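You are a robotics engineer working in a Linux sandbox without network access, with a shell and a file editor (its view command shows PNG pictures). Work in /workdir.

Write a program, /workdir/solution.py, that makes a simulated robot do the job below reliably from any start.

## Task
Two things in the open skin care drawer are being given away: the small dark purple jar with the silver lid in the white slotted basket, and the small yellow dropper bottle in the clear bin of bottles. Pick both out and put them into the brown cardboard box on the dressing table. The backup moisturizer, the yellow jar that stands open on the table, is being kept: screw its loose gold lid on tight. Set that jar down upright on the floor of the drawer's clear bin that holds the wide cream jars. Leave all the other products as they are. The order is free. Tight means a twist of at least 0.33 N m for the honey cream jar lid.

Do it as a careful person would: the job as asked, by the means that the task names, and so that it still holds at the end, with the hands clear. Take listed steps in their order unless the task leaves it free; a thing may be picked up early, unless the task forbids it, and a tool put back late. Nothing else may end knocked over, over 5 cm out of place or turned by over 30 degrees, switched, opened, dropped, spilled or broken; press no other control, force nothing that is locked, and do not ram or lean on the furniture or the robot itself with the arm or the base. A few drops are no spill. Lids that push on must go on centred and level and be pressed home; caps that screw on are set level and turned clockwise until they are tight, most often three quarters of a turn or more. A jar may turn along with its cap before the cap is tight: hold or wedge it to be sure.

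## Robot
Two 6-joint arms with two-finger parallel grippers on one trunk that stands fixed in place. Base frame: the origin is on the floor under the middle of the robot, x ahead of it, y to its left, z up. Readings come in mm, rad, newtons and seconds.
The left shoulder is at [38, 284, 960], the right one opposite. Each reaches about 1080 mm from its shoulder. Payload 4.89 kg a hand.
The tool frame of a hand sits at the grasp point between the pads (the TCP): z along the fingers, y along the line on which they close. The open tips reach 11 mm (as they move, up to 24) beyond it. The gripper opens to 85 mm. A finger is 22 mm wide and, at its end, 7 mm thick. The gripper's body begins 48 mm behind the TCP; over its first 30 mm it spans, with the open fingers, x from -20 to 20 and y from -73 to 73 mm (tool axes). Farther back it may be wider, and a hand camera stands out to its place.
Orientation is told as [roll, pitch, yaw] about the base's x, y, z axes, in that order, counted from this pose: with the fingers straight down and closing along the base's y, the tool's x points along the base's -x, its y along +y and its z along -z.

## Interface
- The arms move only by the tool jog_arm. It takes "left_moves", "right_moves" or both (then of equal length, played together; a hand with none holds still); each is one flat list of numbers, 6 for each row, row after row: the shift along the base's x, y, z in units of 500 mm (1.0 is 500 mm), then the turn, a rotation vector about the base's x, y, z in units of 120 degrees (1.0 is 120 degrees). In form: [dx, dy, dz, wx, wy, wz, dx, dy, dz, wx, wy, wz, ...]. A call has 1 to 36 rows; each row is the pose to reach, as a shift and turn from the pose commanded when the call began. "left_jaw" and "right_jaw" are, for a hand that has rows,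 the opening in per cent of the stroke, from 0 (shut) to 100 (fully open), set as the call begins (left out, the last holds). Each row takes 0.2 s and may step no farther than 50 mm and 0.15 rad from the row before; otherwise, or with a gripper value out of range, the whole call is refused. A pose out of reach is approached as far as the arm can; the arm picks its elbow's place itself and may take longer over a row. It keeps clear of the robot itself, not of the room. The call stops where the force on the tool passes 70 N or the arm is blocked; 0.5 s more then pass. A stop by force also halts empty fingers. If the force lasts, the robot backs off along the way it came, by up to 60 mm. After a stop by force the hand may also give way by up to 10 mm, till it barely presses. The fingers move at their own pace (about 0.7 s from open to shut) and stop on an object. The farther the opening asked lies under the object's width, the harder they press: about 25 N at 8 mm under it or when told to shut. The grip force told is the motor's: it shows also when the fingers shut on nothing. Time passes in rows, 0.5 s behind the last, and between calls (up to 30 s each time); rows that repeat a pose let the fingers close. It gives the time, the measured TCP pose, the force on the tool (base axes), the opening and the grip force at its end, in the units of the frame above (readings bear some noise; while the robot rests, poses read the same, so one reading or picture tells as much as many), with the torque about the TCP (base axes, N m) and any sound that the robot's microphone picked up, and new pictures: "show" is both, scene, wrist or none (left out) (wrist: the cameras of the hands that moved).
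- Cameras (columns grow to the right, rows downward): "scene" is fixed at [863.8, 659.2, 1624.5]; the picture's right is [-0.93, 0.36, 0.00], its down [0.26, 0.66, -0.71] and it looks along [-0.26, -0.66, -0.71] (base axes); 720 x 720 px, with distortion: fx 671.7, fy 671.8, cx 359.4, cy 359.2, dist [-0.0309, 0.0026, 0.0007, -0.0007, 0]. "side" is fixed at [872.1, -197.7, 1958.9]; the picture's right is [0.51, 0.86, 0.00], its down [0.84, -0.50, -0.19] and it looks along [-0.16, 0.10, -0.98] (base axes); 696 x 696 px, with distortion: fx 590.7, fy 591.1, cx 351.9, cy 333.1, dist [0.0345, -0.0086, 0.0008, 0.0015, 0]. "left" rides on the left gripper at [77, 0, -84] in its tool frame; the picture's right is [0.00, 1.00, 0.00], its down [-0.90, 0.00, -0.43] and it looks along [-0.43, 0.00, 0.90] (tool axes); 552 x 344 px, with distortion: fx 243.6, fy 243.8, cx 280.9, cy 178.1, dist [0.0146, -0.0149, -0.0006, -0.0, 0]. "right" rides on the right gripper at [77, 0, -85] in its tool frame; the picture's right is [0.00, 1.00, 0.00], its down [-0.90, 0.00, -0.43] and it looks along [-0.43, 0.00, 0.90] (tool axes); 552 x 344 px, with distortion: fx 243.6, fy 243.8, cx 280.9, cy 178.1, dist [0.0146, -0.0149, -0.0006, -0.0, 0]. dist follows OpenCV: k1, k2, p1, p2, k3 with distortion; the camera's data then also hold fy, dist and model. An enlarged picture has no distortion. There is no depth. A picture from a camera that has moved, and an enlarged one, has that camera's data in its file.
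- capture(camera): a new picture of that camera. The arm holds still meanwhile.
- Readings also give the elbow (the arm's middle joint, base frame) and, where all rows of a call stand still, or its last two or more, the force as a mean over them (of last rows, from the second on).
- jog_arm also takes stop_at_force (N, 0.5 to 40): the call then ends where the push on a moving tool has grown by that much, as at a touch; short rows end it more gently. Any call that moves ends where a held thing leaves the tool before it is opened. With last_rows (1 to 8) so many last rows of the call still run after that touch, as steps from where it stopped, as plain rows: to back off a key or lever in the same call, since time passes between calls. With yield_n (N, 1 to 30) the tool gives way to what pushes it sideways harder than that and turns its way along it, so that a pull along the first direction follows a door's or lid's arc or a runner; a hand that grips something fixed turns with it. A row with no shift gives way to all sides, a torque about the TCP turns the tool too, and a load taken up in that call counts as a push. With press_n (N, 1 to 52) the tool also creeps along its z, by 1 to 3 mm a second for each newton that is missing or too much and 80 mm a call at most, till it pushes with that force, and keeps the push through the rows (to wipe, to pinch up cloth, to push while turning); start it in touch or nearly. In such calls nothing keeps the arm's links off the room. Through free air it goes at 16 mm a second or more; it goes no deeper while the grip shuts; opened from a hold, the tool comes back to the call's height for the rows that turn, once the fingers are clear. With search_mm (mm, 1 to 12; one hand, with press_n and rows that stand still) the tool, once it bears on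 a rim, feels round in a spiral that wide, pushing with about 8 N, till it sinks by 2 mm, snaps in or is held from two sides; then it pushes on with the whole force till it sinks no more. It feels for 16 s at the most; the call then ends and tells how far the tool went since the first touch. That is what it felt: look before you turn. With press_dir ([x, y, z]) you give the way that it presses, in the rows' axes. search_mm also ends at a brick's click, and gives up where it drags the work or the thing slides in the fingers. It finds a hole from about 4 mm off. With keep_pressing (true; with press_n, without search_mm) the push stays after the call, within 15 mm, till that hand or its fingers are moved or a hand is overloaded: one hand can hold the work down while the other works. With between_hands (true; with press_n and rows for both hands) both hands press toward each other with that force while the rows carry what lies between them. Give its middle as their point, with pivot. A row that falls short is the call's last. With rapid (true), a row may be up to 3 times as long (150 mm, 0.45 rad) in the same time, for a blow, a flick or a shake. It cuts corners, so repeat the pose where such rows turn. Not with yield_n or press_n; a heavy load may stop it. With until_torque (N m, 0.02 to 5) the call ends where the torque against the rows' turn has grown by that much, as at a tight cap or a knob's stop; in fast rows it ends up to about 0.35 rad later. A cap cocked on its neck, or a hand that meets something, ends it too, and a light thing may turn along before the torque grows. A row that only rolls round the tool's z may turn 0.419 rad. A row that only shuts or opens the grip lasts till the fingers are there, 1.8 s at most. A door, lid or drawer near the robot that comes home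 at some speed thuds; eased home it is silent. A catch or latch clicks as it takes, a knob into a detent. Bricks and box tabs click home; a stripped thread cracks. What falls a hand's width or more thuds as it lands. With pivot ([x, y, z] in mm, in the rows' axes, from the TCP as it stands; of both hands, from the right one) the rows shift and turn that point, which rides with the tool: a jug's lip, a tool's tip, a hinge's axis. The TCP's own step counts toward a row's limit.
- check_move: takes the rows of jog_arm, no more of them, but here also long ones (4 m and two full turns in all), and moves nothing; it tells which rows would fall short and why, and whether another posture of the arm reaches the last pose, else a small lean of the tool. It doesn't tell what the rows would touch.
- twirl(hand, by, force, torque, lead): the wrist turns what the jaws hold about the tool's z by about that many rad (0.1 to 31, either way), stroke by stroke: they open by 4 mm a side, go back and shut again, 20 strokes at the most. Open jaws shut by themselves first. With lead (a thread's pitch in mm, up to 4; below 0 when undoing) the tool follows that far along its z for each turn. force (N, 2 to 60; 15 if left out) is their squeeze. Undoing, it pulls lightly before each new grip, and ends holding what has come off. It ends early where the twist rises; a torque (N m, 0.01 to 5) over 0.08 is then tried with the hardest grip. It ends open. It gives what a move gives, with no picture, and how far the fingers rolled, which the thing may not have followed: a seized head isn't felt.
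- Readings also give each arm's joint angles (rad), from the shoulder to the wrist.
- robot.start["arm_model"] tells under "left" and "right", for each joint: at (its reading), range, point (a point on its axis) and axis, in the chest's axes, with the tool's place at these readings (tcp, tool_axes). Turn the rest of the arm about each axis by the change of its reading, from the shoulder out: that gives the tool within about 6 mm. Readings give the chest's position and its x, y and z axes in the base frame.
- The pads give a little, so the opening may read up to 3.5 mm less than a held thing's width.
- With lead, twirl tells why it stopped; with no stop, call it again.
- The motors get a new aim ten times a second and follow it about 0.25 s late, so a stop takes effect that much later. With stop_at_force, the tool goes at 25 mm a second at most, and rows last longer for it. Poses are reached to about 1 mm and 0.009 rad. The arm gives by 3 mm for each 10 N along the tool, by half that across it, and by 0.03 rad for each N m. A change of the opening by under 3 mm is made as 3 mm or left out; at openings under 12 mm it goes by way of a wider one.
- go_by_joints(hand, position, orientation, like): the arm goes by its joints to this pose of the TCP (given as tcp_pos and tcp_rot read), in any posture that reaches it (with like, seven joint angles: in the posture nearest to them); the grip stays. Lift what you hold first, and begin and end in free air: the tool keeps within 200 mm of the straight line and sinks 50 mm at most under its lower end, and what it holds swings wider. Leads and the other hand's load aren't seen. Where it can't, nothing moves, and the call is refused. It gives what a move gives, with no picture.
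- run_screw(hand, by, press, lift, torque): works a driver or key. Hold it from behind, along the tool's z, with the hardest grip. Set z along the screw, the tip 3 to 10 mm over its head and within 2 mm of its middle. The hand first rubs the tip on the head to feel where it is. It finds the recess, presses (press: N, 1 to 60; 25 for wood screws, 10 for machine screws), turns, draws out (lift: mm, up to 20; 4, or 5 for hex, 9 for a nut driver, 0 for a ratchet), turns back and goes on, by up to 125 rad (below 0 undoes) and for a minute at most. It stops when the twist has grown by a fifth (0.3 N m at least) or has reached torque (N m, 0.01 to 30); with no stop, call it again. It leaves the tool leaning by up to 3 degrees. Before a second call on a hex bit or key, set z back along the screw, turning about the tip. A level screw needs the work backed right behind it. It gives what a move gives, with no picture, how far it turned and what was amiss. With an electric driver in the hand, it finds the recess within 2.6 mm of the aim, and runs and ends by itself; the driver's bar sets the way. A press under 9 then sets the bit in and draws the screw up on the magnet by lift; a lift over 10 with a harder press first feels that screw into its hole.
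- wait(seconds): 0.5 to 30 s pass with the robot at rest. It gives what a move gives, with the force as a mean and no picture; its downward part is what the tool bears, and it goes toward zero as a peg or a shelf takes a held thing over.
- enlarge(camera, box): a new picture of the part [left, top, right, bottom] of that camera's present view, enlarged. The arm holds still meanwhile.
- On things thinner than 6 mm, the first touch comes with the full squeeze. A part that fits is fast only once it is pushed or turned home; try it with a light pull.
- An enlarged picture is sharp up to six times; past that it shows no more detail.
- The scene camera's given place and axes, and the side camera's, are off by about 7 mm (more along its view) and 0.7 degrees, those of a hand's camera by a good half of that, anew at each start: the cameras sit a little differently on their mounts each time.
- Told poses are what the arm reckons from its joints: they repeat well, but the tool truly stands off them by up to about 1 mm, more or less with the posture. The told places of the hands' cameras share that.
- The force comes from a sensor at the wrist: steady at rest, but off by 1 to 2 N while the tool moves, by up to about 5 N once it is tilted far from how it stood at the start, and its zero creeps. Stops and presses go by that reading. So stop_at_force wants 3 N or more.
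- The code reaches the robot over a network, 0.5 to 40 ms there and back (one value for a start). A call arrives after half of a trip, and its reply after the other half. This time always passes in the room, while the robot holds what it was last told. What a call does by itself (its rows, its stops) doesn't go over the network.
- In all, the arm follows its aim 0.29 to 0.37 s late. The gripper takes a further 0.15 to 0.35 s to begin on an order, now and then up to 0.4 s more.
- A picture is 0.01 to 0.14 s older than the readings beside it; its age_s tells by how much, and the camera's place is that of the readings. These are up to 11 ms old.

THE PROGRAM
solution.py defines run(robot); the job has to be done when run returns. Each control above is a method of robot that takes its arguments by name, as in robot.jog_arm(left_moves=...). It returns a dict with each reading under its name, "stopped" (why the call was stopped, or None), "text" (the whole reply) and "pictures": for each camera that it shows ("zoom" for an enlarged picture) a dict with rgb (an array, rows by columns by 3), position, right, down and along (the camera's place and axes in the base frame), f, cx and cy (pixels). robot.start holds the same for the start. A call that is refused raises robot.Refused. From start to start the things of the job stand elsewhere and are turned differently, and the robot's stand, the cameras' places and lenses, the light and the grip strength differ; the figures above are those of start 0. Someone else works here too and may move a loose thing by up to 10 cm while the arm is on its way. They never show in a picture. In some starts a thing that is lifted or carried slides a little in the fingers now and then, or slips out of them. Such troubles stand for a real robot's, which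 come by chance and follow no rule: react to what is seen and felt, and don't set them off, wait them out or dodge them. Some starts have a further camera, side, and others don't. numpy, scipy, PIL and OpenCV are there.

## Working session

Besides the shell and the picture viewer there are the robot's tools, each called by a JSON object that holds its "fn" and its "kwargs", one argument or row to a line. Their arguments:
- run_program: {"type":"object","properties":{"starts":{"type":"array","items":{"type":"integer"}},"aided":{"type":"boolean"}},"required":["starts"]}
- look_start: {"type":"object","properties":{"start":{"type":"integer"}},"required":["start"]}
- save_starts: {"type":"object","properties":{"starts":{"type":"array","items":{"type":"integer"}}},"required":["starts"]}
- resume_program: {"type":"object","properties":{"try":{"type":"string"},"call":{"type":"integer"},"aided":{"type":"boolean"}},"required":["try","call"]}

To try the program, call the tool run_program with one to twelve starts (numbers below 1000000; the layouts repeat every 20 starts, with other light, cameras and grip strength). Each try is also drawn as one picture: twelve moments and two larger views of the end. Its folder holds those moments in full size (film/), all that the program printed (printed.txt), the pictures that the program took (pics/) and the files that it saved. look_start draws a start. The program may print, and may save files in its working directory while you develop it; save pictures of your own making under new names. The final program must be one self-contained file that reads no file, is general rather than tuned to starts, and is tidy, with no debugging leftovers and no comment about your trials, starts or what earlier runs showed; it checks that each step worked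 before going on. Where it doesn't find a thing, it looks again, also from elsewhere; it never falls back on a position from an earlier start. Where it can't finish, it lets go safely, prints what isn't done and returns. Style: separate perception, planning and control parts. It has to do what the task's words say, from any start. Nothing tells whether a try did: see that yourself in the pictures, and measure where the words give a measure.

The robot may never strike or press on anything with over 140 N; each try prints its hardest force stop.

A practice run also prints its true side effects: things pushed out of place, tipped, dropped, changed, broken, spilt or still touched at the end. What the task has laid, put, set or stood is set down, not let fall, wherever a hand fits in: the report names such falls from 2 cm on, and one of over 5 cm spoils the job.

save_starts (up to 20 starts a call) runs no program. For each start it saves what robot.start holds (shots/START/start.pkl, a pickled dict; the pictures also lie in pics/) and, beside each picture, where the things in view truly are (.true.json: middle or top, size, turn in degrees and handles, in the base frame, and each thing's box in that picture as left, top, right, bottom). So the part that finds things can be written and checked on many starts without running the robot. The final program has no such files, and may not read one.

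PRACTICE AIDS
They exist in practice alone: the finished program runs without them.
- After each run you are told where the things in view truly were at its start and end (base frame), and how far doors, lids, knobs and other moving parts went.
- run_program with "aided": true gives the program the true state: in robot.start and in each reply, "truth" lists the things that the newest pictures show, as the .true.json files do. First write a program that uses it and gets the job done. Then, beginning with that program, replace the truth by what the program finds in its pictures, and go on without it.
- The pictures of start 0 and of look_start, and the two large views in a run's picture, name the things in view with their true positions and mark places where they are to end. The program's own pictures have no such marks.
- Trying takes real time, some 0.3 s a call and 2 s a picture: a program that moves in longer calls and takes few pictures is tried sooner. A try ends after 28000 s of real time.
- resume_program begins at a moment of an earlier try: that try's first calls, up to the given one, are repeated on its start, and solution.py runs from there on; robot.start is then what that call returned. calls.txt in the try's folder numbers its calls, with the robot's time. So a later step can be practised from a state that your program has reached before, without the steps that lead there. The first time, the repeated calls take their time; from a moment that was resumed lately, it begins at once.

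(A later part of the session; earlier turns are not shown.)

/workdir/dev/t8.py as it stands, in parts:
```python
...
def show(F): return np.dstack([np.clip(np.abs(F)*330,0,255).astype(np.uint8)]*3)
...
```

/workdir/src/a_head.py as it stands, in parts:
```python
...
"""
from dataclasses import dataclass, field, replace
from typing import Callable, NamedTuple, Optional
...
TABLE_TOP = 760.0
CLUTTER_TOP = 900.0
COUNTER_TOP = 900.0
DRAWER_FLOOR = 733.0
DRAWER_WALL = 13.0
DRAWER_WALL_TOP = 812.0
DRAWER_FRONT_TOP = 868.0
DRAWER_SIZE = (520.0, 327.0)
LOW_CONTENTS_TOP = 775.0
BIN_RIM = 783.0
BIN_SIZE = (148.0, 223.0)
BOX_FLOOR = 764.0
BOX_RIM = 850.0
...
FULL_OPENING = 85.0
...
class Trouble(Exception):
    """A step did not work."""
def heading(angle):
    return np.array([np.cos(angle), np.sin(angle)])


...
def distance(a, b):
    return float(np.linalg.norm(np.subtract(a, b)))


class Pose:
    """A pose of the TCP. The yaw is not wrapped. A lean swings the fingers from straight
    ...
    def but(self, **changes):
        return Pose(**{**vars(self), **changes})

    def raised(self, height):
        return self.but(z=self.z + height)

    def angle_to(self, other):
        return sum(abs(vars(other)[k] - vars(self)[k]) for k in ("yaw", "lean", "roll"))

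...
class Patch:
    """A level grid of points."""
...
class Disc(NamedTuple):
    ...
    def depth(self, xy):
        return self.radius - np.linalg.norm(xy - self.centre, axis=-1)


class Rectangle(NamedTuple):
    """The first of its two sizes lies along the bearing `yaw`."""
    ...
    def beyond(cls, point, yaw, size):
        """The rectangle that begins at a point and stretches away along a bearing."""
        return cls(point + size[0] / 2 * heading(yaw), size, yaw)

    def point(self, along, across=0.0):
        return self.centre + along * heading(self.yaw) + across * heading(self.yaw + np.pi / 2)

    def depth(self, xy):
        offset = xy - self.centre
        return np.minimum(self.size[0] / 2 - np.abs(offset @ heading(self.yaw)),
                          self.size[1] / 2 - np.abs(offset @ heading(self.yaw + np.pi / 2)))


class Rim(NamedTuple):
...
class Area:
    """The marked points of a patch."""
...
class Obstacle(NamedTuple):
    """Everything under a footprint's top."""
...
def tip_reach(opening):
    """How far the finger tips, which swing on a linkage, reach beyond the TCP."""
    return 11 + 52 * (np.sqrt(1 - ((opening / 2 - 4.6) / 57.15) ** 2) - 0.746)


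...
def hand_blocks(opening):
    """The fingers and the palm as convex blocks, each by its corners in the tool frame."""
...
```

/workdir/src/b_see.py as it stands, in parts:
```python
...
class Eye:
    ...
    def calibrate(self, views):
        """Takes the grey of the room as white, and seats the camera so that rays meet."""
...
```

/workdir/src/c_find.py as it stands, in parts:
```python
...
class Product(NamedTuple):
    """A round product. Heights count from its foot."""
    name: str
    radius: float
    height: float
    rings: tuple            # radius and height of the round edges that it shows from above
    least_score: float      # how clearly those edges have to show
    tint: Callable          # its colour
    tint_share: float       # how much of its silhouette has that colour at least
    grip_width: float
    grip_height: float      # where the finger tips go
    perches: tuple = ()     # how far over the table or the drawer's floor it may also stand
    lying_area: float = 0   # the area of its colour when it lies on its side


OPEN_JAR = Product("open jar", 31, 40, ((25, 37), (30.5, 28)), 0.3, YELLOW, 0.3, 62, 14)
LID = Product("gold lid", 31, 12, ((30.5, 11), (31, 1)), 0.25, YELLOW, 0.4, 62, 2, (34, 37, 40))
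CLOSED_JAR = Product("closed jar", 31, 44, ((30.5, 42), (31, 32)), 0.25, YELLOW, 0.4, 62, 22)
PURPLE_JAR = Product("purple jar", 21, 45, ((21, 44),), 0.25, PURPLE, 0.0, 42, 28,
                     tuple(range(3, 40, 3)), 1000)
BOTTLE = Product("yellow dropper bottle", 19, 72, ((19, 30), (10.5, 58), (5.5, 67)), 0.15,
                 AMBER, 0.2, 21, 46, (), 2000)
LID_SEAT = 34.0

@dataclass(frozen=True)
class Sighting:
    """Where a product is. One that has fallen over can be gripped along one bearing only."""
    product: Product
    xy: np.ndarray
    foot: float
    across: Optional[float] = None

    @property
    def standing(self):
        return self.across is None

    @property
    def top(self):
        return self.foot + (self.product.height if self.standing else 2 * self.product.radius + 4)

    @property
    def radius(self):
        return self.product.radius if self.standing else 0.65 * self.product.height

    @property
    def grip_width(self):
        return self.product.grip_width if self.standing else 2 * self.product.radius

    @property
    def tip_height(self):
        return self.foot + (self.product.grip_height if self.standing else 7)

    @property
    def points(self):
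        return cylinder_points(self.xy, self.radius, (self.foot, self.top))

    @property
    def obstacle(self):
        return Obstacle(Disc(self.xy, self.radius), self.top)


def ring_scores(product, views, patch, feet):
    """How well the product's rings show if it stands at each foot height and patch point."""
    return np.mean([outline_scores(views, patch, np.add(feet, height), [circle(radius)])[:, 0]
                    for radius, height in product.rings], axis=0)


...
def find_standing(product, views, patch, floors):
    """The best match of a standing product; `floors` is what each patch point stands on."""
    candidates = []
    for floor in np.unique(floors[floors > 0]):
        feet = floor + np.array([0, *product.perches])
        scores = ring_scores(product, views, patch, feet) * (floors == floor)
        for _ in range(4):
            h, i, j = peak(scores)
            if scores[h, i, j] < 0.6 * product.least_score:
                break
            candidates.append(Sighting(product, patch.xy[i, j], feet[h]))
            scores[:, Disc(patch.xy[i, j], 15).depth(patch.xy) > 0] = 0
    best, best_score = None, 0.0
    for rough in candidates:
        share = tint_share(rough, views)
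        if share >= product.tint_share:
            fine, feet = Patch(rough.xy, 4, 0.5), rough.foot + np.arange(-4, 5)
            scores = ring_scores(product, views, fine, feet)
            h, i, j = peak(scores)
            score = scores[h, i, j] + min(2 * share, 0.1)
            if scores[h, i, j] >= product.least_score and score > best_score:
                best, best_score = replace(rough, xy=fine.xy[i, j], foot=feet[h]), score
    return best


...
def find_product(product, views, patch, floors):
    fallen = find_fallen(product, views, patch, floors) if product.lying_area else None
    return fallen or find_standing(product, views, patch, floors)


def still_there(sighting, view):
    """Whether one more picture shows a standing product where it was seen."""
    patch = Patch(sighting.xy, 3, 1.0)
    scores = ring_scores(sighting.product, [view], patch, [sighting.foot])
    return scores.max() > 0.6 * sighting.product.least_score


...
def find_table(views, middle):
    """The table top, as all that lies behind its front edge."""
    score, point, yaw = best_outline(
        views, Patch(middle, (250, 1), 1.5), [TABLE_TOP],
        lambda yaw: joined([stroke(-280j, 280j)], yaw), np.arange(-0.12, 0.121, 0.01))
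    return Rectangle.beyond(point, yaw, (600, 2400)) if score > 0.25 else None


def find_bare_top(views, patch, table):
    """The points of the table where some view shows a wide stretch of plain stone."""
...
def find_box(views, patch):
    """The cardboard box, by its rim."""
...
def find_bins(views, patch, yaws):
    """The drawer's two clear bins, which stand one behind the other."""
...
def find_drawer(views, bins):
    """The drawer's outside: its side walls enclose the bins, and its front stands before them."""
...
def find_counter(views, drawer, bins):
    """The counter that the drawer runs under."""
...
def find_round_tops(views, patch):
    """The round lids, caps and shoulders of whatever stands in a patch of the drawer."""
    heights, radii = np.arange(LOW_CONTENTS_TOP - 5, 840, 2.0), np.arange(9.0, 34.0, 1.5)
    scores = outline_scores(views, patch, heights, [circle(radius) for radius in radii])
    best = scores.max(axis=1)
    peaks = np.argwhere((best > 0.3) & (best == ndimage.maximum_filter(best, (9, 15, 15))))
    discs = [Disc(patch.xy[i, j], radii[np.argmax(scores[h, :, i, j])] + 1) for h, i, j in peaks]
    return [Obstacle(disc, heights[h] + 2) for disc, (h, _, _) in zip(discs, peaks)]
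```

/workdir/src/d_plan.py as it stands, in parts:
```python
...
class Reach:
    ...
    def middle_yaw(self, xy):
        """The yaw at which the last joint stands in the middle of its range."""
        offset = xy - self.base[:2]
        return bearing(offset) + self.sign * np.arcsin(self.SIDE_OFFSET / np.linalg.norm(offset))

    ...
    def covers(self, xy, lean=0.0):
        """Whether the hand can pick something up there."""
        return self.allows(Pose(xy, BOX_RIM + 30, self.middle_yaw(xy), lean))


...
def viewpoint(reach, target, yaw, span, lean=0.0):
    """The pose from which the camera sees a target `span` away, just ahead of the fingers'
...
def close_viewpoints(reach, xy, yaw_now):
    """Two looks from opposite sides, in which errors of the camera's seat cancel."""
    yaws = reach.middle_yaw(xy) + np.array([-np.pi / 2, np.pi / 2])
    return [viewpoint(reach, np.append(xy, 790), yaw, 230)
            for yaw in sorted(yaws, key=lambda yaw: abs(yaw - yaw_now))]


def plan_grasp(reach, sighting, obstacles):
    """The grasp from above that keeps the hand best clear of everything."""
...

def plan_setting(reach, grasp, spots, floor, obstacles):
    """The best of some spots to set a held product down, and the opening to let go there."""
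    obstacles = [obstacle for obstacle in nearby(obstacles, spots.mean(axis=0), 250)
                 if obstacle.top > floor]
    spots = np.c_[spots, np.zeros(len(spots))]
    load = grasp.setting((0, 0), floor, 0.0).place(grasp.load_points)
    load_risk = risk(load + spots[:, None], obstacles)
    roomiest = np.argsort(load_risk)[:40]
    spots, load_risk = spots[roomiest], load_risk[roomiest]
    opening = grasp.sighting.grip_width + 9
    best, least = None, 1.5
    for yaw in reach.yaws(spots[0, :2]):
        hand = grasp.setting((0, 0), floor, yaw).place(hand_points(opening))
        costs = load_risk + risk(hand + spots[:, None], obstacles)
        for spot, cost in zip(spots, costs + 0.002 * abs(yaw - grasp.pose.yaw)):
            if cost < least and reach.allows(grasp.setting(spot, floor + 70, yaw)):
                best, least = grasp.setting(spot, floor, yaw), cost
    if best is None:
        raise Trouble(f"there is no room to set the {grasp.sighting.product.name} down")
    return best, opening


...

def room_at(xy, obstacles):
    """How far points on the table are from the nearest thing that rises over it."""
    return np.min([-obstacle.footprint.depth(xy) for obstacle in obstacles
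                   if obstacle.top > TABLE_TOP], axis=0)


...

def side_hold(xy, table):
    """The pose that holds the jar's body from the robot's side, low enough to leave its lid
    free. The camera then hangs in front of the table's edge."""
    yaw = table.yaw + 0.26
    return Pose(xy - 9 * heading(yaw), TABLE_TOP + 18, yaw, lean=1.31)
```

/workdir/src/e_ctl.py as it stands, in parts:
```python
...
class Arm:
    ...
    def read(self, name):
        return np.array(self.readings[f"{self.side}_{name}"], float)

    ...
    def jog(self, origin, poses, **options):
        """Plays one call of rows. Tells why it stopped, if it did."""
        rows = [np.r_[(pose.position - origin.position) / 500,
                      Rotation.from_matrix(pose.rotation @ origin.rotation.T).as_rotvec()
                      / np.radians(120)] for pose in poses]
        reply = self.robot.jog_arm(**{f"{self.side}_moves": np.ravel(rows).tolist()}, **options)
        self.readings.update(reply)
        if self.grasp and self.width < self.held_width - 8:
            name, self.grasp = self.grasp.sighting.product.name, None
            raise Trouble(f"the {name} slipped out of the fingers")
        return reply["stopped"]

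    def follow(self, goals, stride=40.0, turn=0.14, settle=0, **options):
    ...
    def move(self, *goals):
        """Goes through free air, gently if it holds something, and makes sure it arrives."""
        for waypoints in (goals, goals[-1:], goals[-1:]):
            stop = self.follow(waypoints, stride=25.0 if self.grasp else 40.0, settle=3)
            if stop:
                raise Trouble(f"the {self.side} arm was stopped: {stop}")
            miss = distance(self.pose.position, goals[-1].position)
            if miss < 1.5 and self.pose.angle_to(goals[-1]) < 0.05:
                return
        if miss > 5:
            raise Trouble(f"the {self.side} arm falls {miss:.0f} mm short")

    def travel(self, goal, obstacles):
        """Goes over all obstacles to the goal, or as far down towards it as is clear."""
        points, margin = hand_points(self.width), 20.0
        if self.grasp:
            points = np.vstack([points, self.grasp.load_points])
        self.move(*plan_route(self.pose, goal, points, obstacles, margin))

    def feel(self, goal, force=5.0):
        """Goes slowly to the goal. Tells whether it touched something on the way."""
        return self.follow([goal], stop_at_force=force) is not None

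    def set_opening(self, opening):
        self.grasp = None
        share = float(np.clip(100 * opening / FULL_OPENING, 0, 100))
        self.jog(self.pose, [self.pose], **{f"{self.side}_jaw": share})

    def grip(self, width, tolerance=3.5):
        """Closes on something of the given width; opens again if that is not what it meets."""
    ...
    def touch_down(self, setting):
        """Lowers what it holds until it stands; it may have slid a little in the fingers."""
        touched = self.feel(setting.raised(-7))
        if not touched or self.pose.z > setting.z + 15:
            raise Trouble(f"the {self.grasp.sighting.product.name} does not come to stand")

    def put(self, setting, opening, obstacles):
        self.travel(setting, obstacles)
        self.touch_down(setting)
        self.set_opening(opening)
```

```bash
cd /workdir; python - <<'E'
s=open('src/c_find.py').read()
s=s.replace("    perches: tuple = ()     # how far over the table or the drawer's floor it may also stand","    perches: tuple = ()     # raised levels on which its foot may also rest")
s=s.replace("62, 2, (34, 37, 40))","62, 2, (794, 798))").replace("tuple(range(3, 40, 3))","tuple(range(736, 772, 3))")
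s=s.replace("feet = floor + np.array([0, *product.perches])","feet = [floor] + [level for level in product.perches if level > floor]")
s=s.replace("best, best_score = replace(rough, xy=fine.xy[i, j], foot=feet[h]), score","""foot = rough.foot if rough.foot in floors else feet[h]
                best, best_score = Sighting(product, fine.xy[i, j], foot), score""")
s=s.replace("np.arange(LOW_CONTENTS_TOP - 5, 840, 2.0)","DRAWER_FLOOR + np.arange(15, 105, 2.0)")
s+='''

@dataclass
class Place:
    """Somewhere to set things down."""
    footprint: object
    floor: float

    def spots(self, radius):
        grid = Patch(self.footprint.centre, 120, 3.0).xy
        return grid[self.footprint.depth(grid) >= radius]

    def holds(self, sighting):
        return (self.footprint.depth(sighting.xy) > sighting.product.radius - 10
                and sighting.foot < self.floor + 10)


@dataclass
class Site:
    """What is known of the room."""
    table: Rectangle
    bare: Area
    clutter: Area
    box: Place
    drawer: Rectangle
    cream_bin: Place
    fixtures: list
    seen: dict

    def obstacles(self, without=None):
        box = Obstacle(Rim(self.box.footprint, 4), BOX_RIM)
        products = [s.obstacle for product, s in self.seen.items() if product is not without]
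        return [*self.fixtures, Obstacle(self.clutter, CLUTTER_TOP), box, *products]

    def skyline(self, without=None):
        """The obstacles for travelling, with the drawer taken as full to its tallest bottle."""
        return self.obstacles(without) + [Obstacle(self.drawer, DRAWER_CONTENTS_TOP)]

    def floors(self, xy):
        """The level on which a product would stand at each point; zero where it cannot."""
        on_table = (self.table.depth(xy) > -20) & (self.clutter.depth(xy) < 8)
        return np.select([self.box.footprint.depth(xy) > 0, self.drawer.depth(xy) > 0, on_table],
                         [BOX_FLOOR, DRAWER_FLOOR, TABLE_TOP])

    def find(self, product, views, patch):
        return find_product(product, views, patch, self.floors(patch.xy))


def read_table(views, middle):
    """The table, its bare top, the box and the open jar with its lid, or None if one lacks."""
    patch = Patch(middle, TABLE_SPAN, 2.0)
    table, box = find_table(views, middle - [100, 0]), find_box(views, patch)
    if table is None or box is None:
        return None
    floors = TABLE_TOP * (table.depth(patch.xy) > 0)
    seen = {product: find_product(product, views, patch, floors) for product in (OPEN_JAR, LID)}
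    if None in seen.values():
        return None
    bare = find_bare_top(views, patch, table)
    for sighting in seen.values():
        bare |= Disc(sighting.xy, sighting.radius + 22).depth(patch.xy) > 0
    return table, Area(patch, bare | (box.depth(patch.xy) > -20)), box, seen


def read_drawer(views, bins):
    """The drawer, its cream bin, what is in the way there and the two products to give away."""
    drawer = find_drawer(views, bins)
    patch = Patch(drawer.point(-60), (200, DRAWER_SIZE[1] / 2), 1.5)
    tops = find_round_tops(views, patch)
    bottle_bin, cream_bin = sorted(bins, key=lambda rim: sum(
        disc.radius > 25 and rim.depth(disc.centre) > 0 for disc, _ in tops))
    beside_bins = np.maximum(bottle_bin.depth(patch.xy), cream_bin.depth(patch.xy)) < 0
    areas = {PURPLE_JAR: beside_bins, BOTTLE: bottle_bin.depth(patch.xy) > 0}
    seen = {product: find_standing(product, views, patch, DRAWER_FLOOR * area)
            for product, area in areas.items()}
    if None in seen.values():
        return None
    front = Rectangle.beyond(drawer.point(-DRAWER_SIZE[0] / 2), drawer.yaw + np.pi,
                             (20, DRAWER_SIZE[1] + 60))
    fixtures = [Obstacle(Rim(drawer, DRAWER_WALL), DRAWER_WALL_TOP),
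                Obstacle(front, DRAWER_FRONT_TOP),
                Obstacle(find_counter(views, drawer, bins), COUNTER_TOP)]
    fixtures += [Obstacle(Rim(rim, 5), BIN_RIM) for rim in bins]
    fixtures += [top for top in tops
                 if all(distance(top.footprint.centre, s.xy) > 14 for s in seen.values())]
    return drawer, cream_bin, fixtures, seen


def assemble_site(on_table, in_drawer):
    table, bare, box, table_products = on_table
    drawer, cream_bin, fixtures, drawer_products = in_drawer
    xy = bare.patch.xy
    clutter = (bare.depths < 0) & (table.depth(xy) > 25) & (drawer.depth(xy) < -45)
    return Site(table, bare, Area(bare.patch, ndimage.binary_opening(clutter, iterations=3)),
                Place(box, BOX_FLOOR), drawer, Place(cream_bin, DRAWER_FLOOR), fixtures,
                {**table_products, **drawer_products})
'''
open('src/c_find.py','w').write(s)
s=open('src/a_head.py').read()
s=s.replace("LOW_CONTENTS_TOP = 775.0\n","DRAWER_CONTENTS_TOP = 832.0\n").replace("CLUTTER_TOP = 900.0\n","TABLE_SPAN = (250.0, 480.0)\nCLUTTER_TOP = 900.0\n")
s=s.replace("from dataclasses import dataclass, field, replace","from dataclasses import dataclass, replace")
open('src/a_head.py','w').write(s)
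s=open('src/e_ctl.py').read()
s=s.replace("angle_to(goals[-1]) < 0.05","angle_to(goals[-1]) < 0.1")
a=s.index("\n    def put(self, setting")
s=s[:a]
open('src/e_ctl.py','w').write(s)
s=open('src/d_plan.py').read()
a=s.index("def room_at("); b=s.index("def side_hold(")
s=s[:a]+'''def table_place(site, product, spots, merit, reaches):
    """The free spot of highest merit that all given arms can serve. `merit` rates the room
    around the spots."""
    room = np.min([-footprint.depth(spots) for footprint, _ in site.obstacles(product)], axis=0)
    free = np.minimum(room, site.bare.depth(spots)) > product.radius + 5
    for index in np.argsort(-merit(room)):
        if free[index] and all(reach.covers(spots[index]) for reach in reaches):
            return Place(Disc(spots[index], product.radius), TABLE_TOP)
    raise Trouble(f"the table has no free spot for the {product.name}")


def plan_relay(site, product, reaches):
    """Where to leave a product for the time being: well inside the bare table."""
    spots = site.bare.patch.xy[::3, ::3].reshape(-1, 2)
    return table_place(site, product, spots,
                       lambda room: np.minimum(room, site.bare.depth(spots)), reaches)


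def plan_workplace(site, jar, reaches):
    """Where to close the jar: at the table's front edge, with room for a hand on each side."""
    table = site.table
    spots = np.array([table.point(55 - table.size[0] / 2, across)
                      for across in np.arange(-500, 500, 5)])
    return table_place(site, jar, spots,
                       lambda room: np.minimum(room, 130) - 0.1 * np.abs(spots[:, 1]), reaches)


'''+s[b:]
open('src/d_plan.py','w').write(s)
s=open('src/c_find.py').read()
s=s.replace('''    def spots(self, radius):
        grid = Patch(self.footprint.centre, 120, 3.0).xy
        return grid[self.footprint.depth(grid) >= radius]''','''    def spots(self, product):
        grid = Patch(self.footprint.centre, 120, 3.0).xy
        return grid[self.footprint.depth(grid) >= product.radius]''')
open('src/c_find.py','w').write(s)
E
cat > src/f_job.py <<'E'


# ======================================================================================
# The job
# ======================================================================================

ATTEMPTS = 6
TIGHT_TWIST = 0.5

# Where a survey looks, relative to its middle, and with which yaw and lean of the hand.
TABLE_STATIONS = (((-20, 190), 0.0, 0.35), ((0, 150), -1.5, -0.15), ((0, -170), -1.5, 0.3),
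                  ((-40, -100), 0.0, -0.1), ((0, 0), 1.5, 0.3))
DRAWER_STATIONS = (((0, 0), -1.5, -0.15), ((0, 0), 0.0, 0.35), ((0, 0), 1.5, -0.15),
                   ((0, 0), 2.6, 0.35))
SURVEY_SHIFTS = ((0, 0), (-60, 70), (40, -90))


class Job:
    def __init__(self, robot):
        readings = dict(robot.start)
        self.left, self.right = Arm(robot, "left", readings), Arm(robot, "right", readings)
        self.site = None
        self.threaded = False

    # ---- sharing the room between the arms ----

    def other(self, arm):
        return self.right if arm is self.left else self.left

    def skyline(self, without=None):
        return self.site.skyline(without) if self.site else []

    def park(self, arm):
        if distance(arm.pose.position, arm.rest.position) > 20:
            arm.travel(arm.rest, self.skyline())

    def recover(self, trouble):
        """Says what went wrong, and puts what a hand still holds back where it came from."""
        print(f"Trouble: {trouble}.")
        for arm in (self.left, self.right):
            grasp = arm.grasp
            if grasp:
                with suppress(Trouble):
                    arm.travel(grasp.pose, self.skyline(grasp.sighting.product))
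                    arm.feel(grasp.pose.raised(-10))
                arm.set_opening(grasp.opening)
                self.note(grasp.sighting, arm)

    # ---- looking ----

    def look_from(self, arm, poses):
        self.park(self.other(arm))
        views = []
        for pose in poses:
            arm.travel(pose, self.skyline())
            views.append(arm.look())
        return views

    def look_over(self, arm, middle, stations, span):
        return self.look_from(arm, [viewpoint(arm.reach, np.append(middle + offset, 780), yaw,
                                              span, lean) for offset, yaw, lean in stations])

    def survey_table(self):
        views = []
        for shift in SURVEY_SHIFTS:
            middle = self.right.reach.base[:2] + [740, 170] + shift
            views += self.look_over(self.right, middle, TABLE_STATIONS, 380)
            self.right.eye.calibrate(views)
            found = read_table(views, middle)
            if found:
                return found
        raise Trouble("the box, the open jar or its lid is not to be seen on the table")

    def survey_drawer(self):
        for shift in SURVEY_SHIFTS:
            middle = self.left.reach.base[:2] + [580, -100] + shift
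            views = self.look_over(self.left, middle, DRAWER_STATIONS[:3], 420)
            self.left.eye.calibrate(views)
            bins = find_bins(views, Patch(middle, 160, 2.0), np.arange(-0.12, 0.121, 0.02))
            if bins is None:
                continue
            middle = (bins[0].centre + bins[1].centre) / 2
            views += self.look_over(self.left, middle + [0, -35], DRAWER_STATIONS[::-1], 310)
            self.left.eye.calibrate(views)
            bins = find_bins(views, Patch(middle, 8, 1.0),
                             bins[0].yaw + np.linspace(-0.02, 0.02, 9))
            found = bins and read_drawer(views, bins)
            if found:
                return found
        raise Trouble("the bins, the purple jar or the bottle are not to be seen in the drawer")

    def note(self, sighting, arm, foot=None):
        """Records that a product was last at a hand."""
        self.site.seen[sighting.product] = replace(sighting, xy=arm.pose.xy,
                                                   foot=foot or sighting.foot)

    def follow_box(self, views):
        """Keeps the box's place up to date. Tells whether it has moved."""
        known = self.site.box.footprint
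        box = find_box(views, Patch(known.centre, 230, 3.0))
        moved = box is not None and (distance(box.centre, known.centre) > 10
                                     or abs(np.sin(box.yaw - known.yaw)) > 0.1)
        if moved:
            self.site.box.footprint = box
        return moved

    def search(self, product):
        """Looks for a product all over the table, and then in the drawer."""
        zones = ((self.right, self.site.bare.patch.centre, TABLE_STATIONS, TABLE_SPAN),
                 (self.left, self.site.drawer.point(-60), DRAWER_STATIONS, (200, 220)))
        for arm, middle, stations, span in zones:
            views = self.look_over(arm, middle, stations, 340)
            if arm is self.right:
                self.follow_box(views)
            found = self.site.find(product, views, Patch(middle, span, 2.0))
            if found:
                self.site.seen[product] = found
                return
        raise Trouble(f"the {product.name} is not to be seen")

    def locate(self, product, wanted):
        """A close, fresh sighting and the arm that took it: the wanted one, if it reaches."""
        for lost in (False, True):
            if lost:
                self.search(product)
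            for _ in range(3):
                near = self.site.seen[product].xy
                lean = 0.0 if self.site.drawer.depth(near) > 0 else 0.4
                arm = wanted if wanted.reach.covers(near, lean) else self.other(wanted)
                views = self.look_from(arm, close_viewpoints(arm.reach, near, arm.pose.yaw))
                if self.site.box.footprint.depth(near) > 0:
                    self.follow_box(views)
                found = self.site.find(product, views, Patch(near, 130, 2.0))
                if found is None:
                    break
                self.site.seen[product] = found
                if distance(found.xy, near) < 20:
                    return arm, found
        raise Trouble(f"the {product.name} cannot be made out from close by")

    # ---- moving products ----

    def pick(self, arm, grasp):
        sighting = grasp.sighting
        in_plain_view = sighting.standing and self.site.drawer.depth(sighting.xy) < 0
        arm.pick(grasp, self.skyline(),
                 lambda view: not in_plain_view or still_there(sighting, view))

    def carry(self, arm, sighting, place):
        product = sighting.product
        obstacles = self.site.obstacles(without=product)
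        grasp = plan_grasp(arm.reach, sighting, obstacles)
        setting, opening = plan_setting(arm.reach, grasp, place, obstacles)
        self.pick(arm, grasp)
        try:
            arm.travel(setting, self.skyline(without=product))
            if place is self.site.box and self.follow_box([arm.look()]):
                raise Trouble("the box has been moved")
            arm.touch_down(setting)
            arm.set_opening(opening)
        finally:
            self.note(sighting, arm, place.floor)

    def deliver(self, product, wanted, place):
        """Brings a product to a place that the wanted arm serves, by way of the table if only
        the other arm reaches it. Returns the sighting that shows it there."""
        troubles = 0
        for _ in range(2 * ATTEMPTS):
            arm, sighting = self.locate(product, wanted)
            if place.holds(sighting):
                return sighting
            try:
                reaches = (self.left.reach, self.right.reach)
                self.carry(arm, sighting,
                           place if arm is wanted else plan_relay(self.site, product, reaches))
            except Trouble as trouble:
                self.recover(trouble)
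                troubles += 1
                if troubles == ATTEMPTS:
                    break
        raise Trouble(f"the {product.name} did not get to its place")

    # ---- closing the jar ----

    def bring_to_workplace(self, jar):
        place = plan_workplace(self.site, jar, (self.left.reach, self.right.reach))
        return self.deliver(jar, self.right, place)

    def lid_grasp(self):
        """An upright grasp of the lid for the right hand; the lid is moved first if need be."""
        for _ in range(3):
            arm, lid = self.locate(LID, self.right)
            grasp = plan_grasp(arm.reach, lid, self.site.obstacles(without=LID))
            if arm is self.right and grasp.pose.lean == 0 and lid.foot < TABLE_TOP + 10:
                return grasp
            self.carry(arm, lid, plan_relay(self.site, LID, (arm.reach, self.right.reach)))
        raise Trouble("the lid cannot be gripped squarely")

    def thread_lid(self):
        """Sets the lid level on the jar and turns it with a light press until it has caught."""
        arm = self.right
        if self.site.seen[LID].foot > TABLE_TOP + 10:
            self.lid_grasp()
        jar = self.bring_to_workplace(OPEN_JAR)
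        grasp = self.lid_grasp()
        yaw = arm.reach.middle_yaw(jar.xy) + 2.3
        seat = grasp.setting(jar.xy, TABLE_TOP + LID_SEAT, yaw)
        self.pick(arm, grasp)
        try:
            arm.travel(seat.but(xy=jar.xy + 55 * heading(yaw), z=seat.z + 40), self.skyline(LID))
            if not still_there(jar, arm.look()):
                raise Trouble("the jar is no longer where it was")
            arm.travel(seat, self.skyline(LID))
            arm.touch_down(seat)
            touch = arm.pose
            arm.follow([touch.but(yaw=yaw - 5.0)], press_n=7, until_torque=0.3)
            if touch.z - arm.pose.z < 1.2:
                arm.follow([touch.raised(1.0)])
                raise Trouble("the lid's thread did not catch")
        finally:
            self.note(grasp.sighting, arm, TABLE_TOP + LID_SEAT)
        arm.set_opening(grasp.opening)
        self.site.seen[CLOSED_JAR] = replace(jar, product=CLOSED_JAR)
        del self.site.seen[LID], self.site.seen[OPEN_JAR]

    def twist_tight(self, jar):
        """Turns the held jar's lid stroke by stroke with the left hand until it is tight."""
        arm, opening, yaw = self.left, LID.grip_width + 12, self.right.pose.yaw
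        start = Pose(jar.xy, jar.foot + LID_SEAT + tip_reach(LID.grip_width), yaw + 0.6)
        arm.set_opening(opening)
        arm.move(start.raised(200), start.raised(40))
        for _ in range(8):
            if arm.feel(start, force=6.0):
                raise Trouble("the fingers met something beside the lid")
            arm.grip(LID.grip_width)
            at_rest = arm.read("wrist_torque")[2]
            stop = arm.follow([start.but(yaw=yaw - 0.6)], turn=0.04, until_torque=TIGHT_TWIST)
            twist = arm.read("wrist_torque")[2] - at_rest
            arm.set_opening(opening)
            if (stop and "torque" in stop) or twist > 0.9 * TIGHT_TWIST:
                return
        raise Trouble("the lid does not get tight")

    def tighten_lid(self):
        jar, holder = self.bring_to_workplace(CLOSED_JAR), self.right
        hold = side_hold(jar.xy, self.site.table)
        before = hold.but(xy=hold.xy - 90 * heading(hold.yaw))
        way_in = (before.but(z=930, lean=0), before.raised(110), before)
        holder.set_opening(FULL_OPENING)
        holder.move(*way_in)
        try:
            if holder.feel(hold, force=6.0):
                raise Trouble("the fingers met something beside the jar")
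            holder.grip(CLOSED_JAR.grip_width)
            self.twist_tight(jar)
        finally:
            self.park(self.left)
            holder.set_opening(FULL_OPENING)
            holder.move(*way_in[::-1])

    # ---- the steps ----

    def persist(self, step):
        for _ in range(ATTEMPTS - 1):
            try:
                return step()
            except Trouble as trouble:
                self.recover(trouble)
        return step()

    def keep_moisturizer(self):
        self.persist(self.thread_lid)
        self.persist(self.tighten_lid)
        self.deliver(CLOSED_JAR, self.left, self.site.cream_bin)

    def give_away(self, product):
        self.deliver(product, self.right, self.site.box)

    def do(self):
        """Does what it can, and returns what is not done."""
        steps = {"closing the yellow jar and storing it in the cream bin": self.keep_moisturizer,
                 "putting the purple jar into the box": lambda: self.give_away(PURPLE_JAR),
                 "putting the dropper bottle into the box": lambda: self.give_away(BOTTLE)}
        undone = list(steps)
        try:
            self.site = assemble_site(self.survey_table(), self.survey_drawer())
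        except Trouble as trouble:
            self.recover(trouble)
            steps = {}
        for name, step in steps.items():
            try:
                step()
                undone.remove(name)
            except Trouble as trouble:
                self.recover(trouble)
        for arm in (self.left, self.right):
            with suppress(Trouble):
                self.park(arm)
        return undone


def run(robot):
    undone = Job(robot).do()
    print("Not done: " + "; ".join(undone) + "." if undone else "The job is done.")
E
python - <<'E'
s=open('/workdir/src/a_head.py').read()
s=s.replace("from dataclasses","from contextlib import suppress\nfrom dataclasses")
open('/workdir/src/a_head.py','w').write(s)
s=open('/workdir/src/d_plan.py').read()
s=s.replace('''def plan_setting(reach, grasp, spots, floor, obstacles):
    """The best of some spots to set a held product down, and the opening to let go there."""
''','''def plan_setting(reach, grasp, place, obstacles):
    """The best pose to set a held product down in a place, and the opening to let go there."""
    spots, floor = place.spots(grasp.sighting.product), place.floor
''').replace("np.argsort(load_risk)[:40]","np.argsort(load_risk)[:120]")
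open('/workdir/src/d_plan.py','w').write(s)
s=open('/workdir/src/e_ctl.py').read()
s=s.replace('''        reply = self.robot.jog_arm(**{f"{self.side}_moves": np.ravel(rows).tolist()}, **options)
''','''        try:
            reply = self.robot.jog_arm(**{f"{self.side}_moves": np.ravel(rows).tolist()}, **options)
        except self.robot.Refused as refusal:
            raise Trouble(f"the {self.side} arm refused a move: {refusal}") from refusal
''')
open('/workdir/src/e_ctl.py','w').write(s)
s=open('/workdir/src/f_job.py').read()
s=s.replace("        self.threaded = False\n","")
open('/workdir/src/f_job.py','w').write(s)
E
cat > dev/tail.py <<'E'


# ---------------- development only ----------------
import pickle, time, traceback
np.set_printoptions(suppress=True, precision=2, linewidth=200, legacy='1.25')
NAMES = {"open jar": "honey cream jar", "closed jar": "honey cream jar", "gold lid": "honey cream jar lid",
         "purple jar": "retinol cream jar", "yellow dropper bottle": "glow oil bottle"}
_run = run
def run(robot):
    LOG = open('log.txt', 'w'); D = []; T = {t['name']: t for t in robot.start.get('truth', [])}; last = {}; jobs = []
    def log(*a): print(*a, file=LOG, flush=True)
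    globals()['log'] = log
    class Proxy:
        start, Refused = robot.start, robot.Refused
        n = 0
        def __getattr__(self, k):
            f = getattr(robot, k)
            def g(**kw):
                r = f(**kw); Proxy.n += 1; last['r'] = r
                T.update({t['name']: t for t in r.get('truth', [])})
                return r
            return g
    jog, look, rec, init = Arm.jog, Arm.look, Job.recover, Job.__init__
    def jog2(self, origin, poses, **o):
        try: return jog(self, origin, poses, **o)
        finally:
            p = self.pose; r = last['r']
            extra = [l[:150] for l in r['text'].split('\n') if l and not l.startswith(('left', 'right', 'chest', 'time'))]
            log(Proxy.n, r.get('time'), self.side, len(poses), {k: round(v, 2) for k, v in o.items()}, p.position, np.array([p.yaw, p.lean, p.roll]), 'miss %.1f' % distance(p.position, poses[-1].position), 'w', self.width, 'g', self.read('grasp_force'), 'F', self.read('wrist_force'), 'T', self.read('wrist_torque'), *extra)
    def look2(self):
        v = look(self); r = last['r']; import sys
        f = sys._getframe(1); tags = []
        while f and len(tags) < 4:
            if f.f_code.co_name not in ('<lambda>', '<listcomp>'): tags.append(f.f_code.co_name)
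            f = f.f_back
        v.index = len(D)
        D.append(dict(r['pictures'][self.side], tag='/'.join(t for t in tags if t not in ('look_from', 'look_over')), side=self.side, tcp=(self.pose.position, self.pose.rotation), width=self.width,
                      blocks=hand_blocks(self.width) + ([self.grasp.load_points] if self.grasp else []), truth={t['name']: t for t in r.get('truth', [])}, T={k: T[k] for k in set(NAMES.values()) | {'give-away box'} if k in T}))
        log(Proxy.n, '  PIC', v.index, D[-1]['tag'])
        return v
    def rec2(self, t): log('TROUBLE', t); print('@', Proxy.n, 'pic', len(D), end=' '); return rec(self, t)
    def init2(self, r): init(self, r); jobs.append(self)
    Arm.jog, Arm.look, Job.recover, Job.__init__ = jog2, look2, rec2, init2
    def wrap(name, show):
        f = globals()[name]
        def g(*a, **k):
            t = time.process_time(); r = f(*a, **k); log('   ', name, '%.1fs' % (time.process_time() - t), show(r, *a)); return r
        globals()[name] = g
    def sight(r, product, views, *a):
        if r is None: return f'{product.name} None'
        t = T.get(NAMES[product.name]); e = '' if t is None else f"err {r.xy - t['centre'][:2]} dz {r.foot - t['foot_top_z'][0]:.0f} tilt {t.get('tilt')}"
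        return f'{product.name} pics {[v.index for v in views]} {r.xy} foot {r.foot} across {r.across} {e}'
    wrap('find_standing', sight); wrap('find_fallen', sight)
    wrap('still_there', lambda r, s, v: f'{s.product.name} {r} score {ring_scores(s.product, [v], Patch(s.xy, 3, 1.0), [s.foot]).max():.2f}')
    wrap('find_box', lambda r, *a: r and f"{r.centre} {np.degrees(r.yaw):.1f} true {T.get('give-away box', {}).get('centre')} {T.get('give-away box', {}).get('yaw')}")
    wrap('best_outline', lambda r, *a: f'{r[0]:.2f} {r[1]} {r[2]:.3f}')
    wrap('find_round_tops', lambda r, *a: len(r))
    wrap('plan_grasp', lambda r, *a: f'{r.pose.position} yaw {r.pose.yaw:.2f} lean {r.pose.lean} opening {r.opening}')
    wrap('plan_setting', lambda r, *a: f'{r[0].position} yaw {r[0].yaw:.2f}')
    wrap('table_place', lambda r, *a: r.footprint.centre)
    try:
        if 'dev_run' in globals(): dev_run(Proxy())
        else: _run(Proxy())
    except Exception: print(traceback.format_exc()[-900:])
    finally:
        eyes = {a.side: vars(a.eye) for a in (jobs[0].left, jobs[0].right)}
        log('eyes', eyes)
        pickle.dump((D, T, eyes), open('data.pkl', 'wb'))
E
cat > dev/build.sh <<'E'
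#!/bin/bash
cd /workdir; cat src/[a-f]_*.py "$@" > solution.py; python -m py_compile solution.py && wc -l solution.py
E
chmod +x dev/build.sh
cat > dev/survey_only.py <<'E'

def dev_run(robot):
    j=Job(robot)
    middle=j.right.reach.base[:2]+[740,170]
    j.look_over(j.right,middle,TABLE_STATIONS,380)
    middle=j.left.reach.base[:2]+[580,-100]
    views=j.look_over(j.left,middle,DRAWER_STATIONS[:3],420)
    j.left.eye.calibrate(views)
    bins=find_bins(views,Patch(middle,160,2.0),np.arange(-0.12,0.121,0.02))
    middle=(bins[0].centre+bins[1].centre)/2
    j.look_over(j.left,middle+[0,-35],DRAWER_STATIONS[::-1],310)
E
dev/build.sh dev/tail.py dev/survey_only.py
```

```text
1443 solution.py
```

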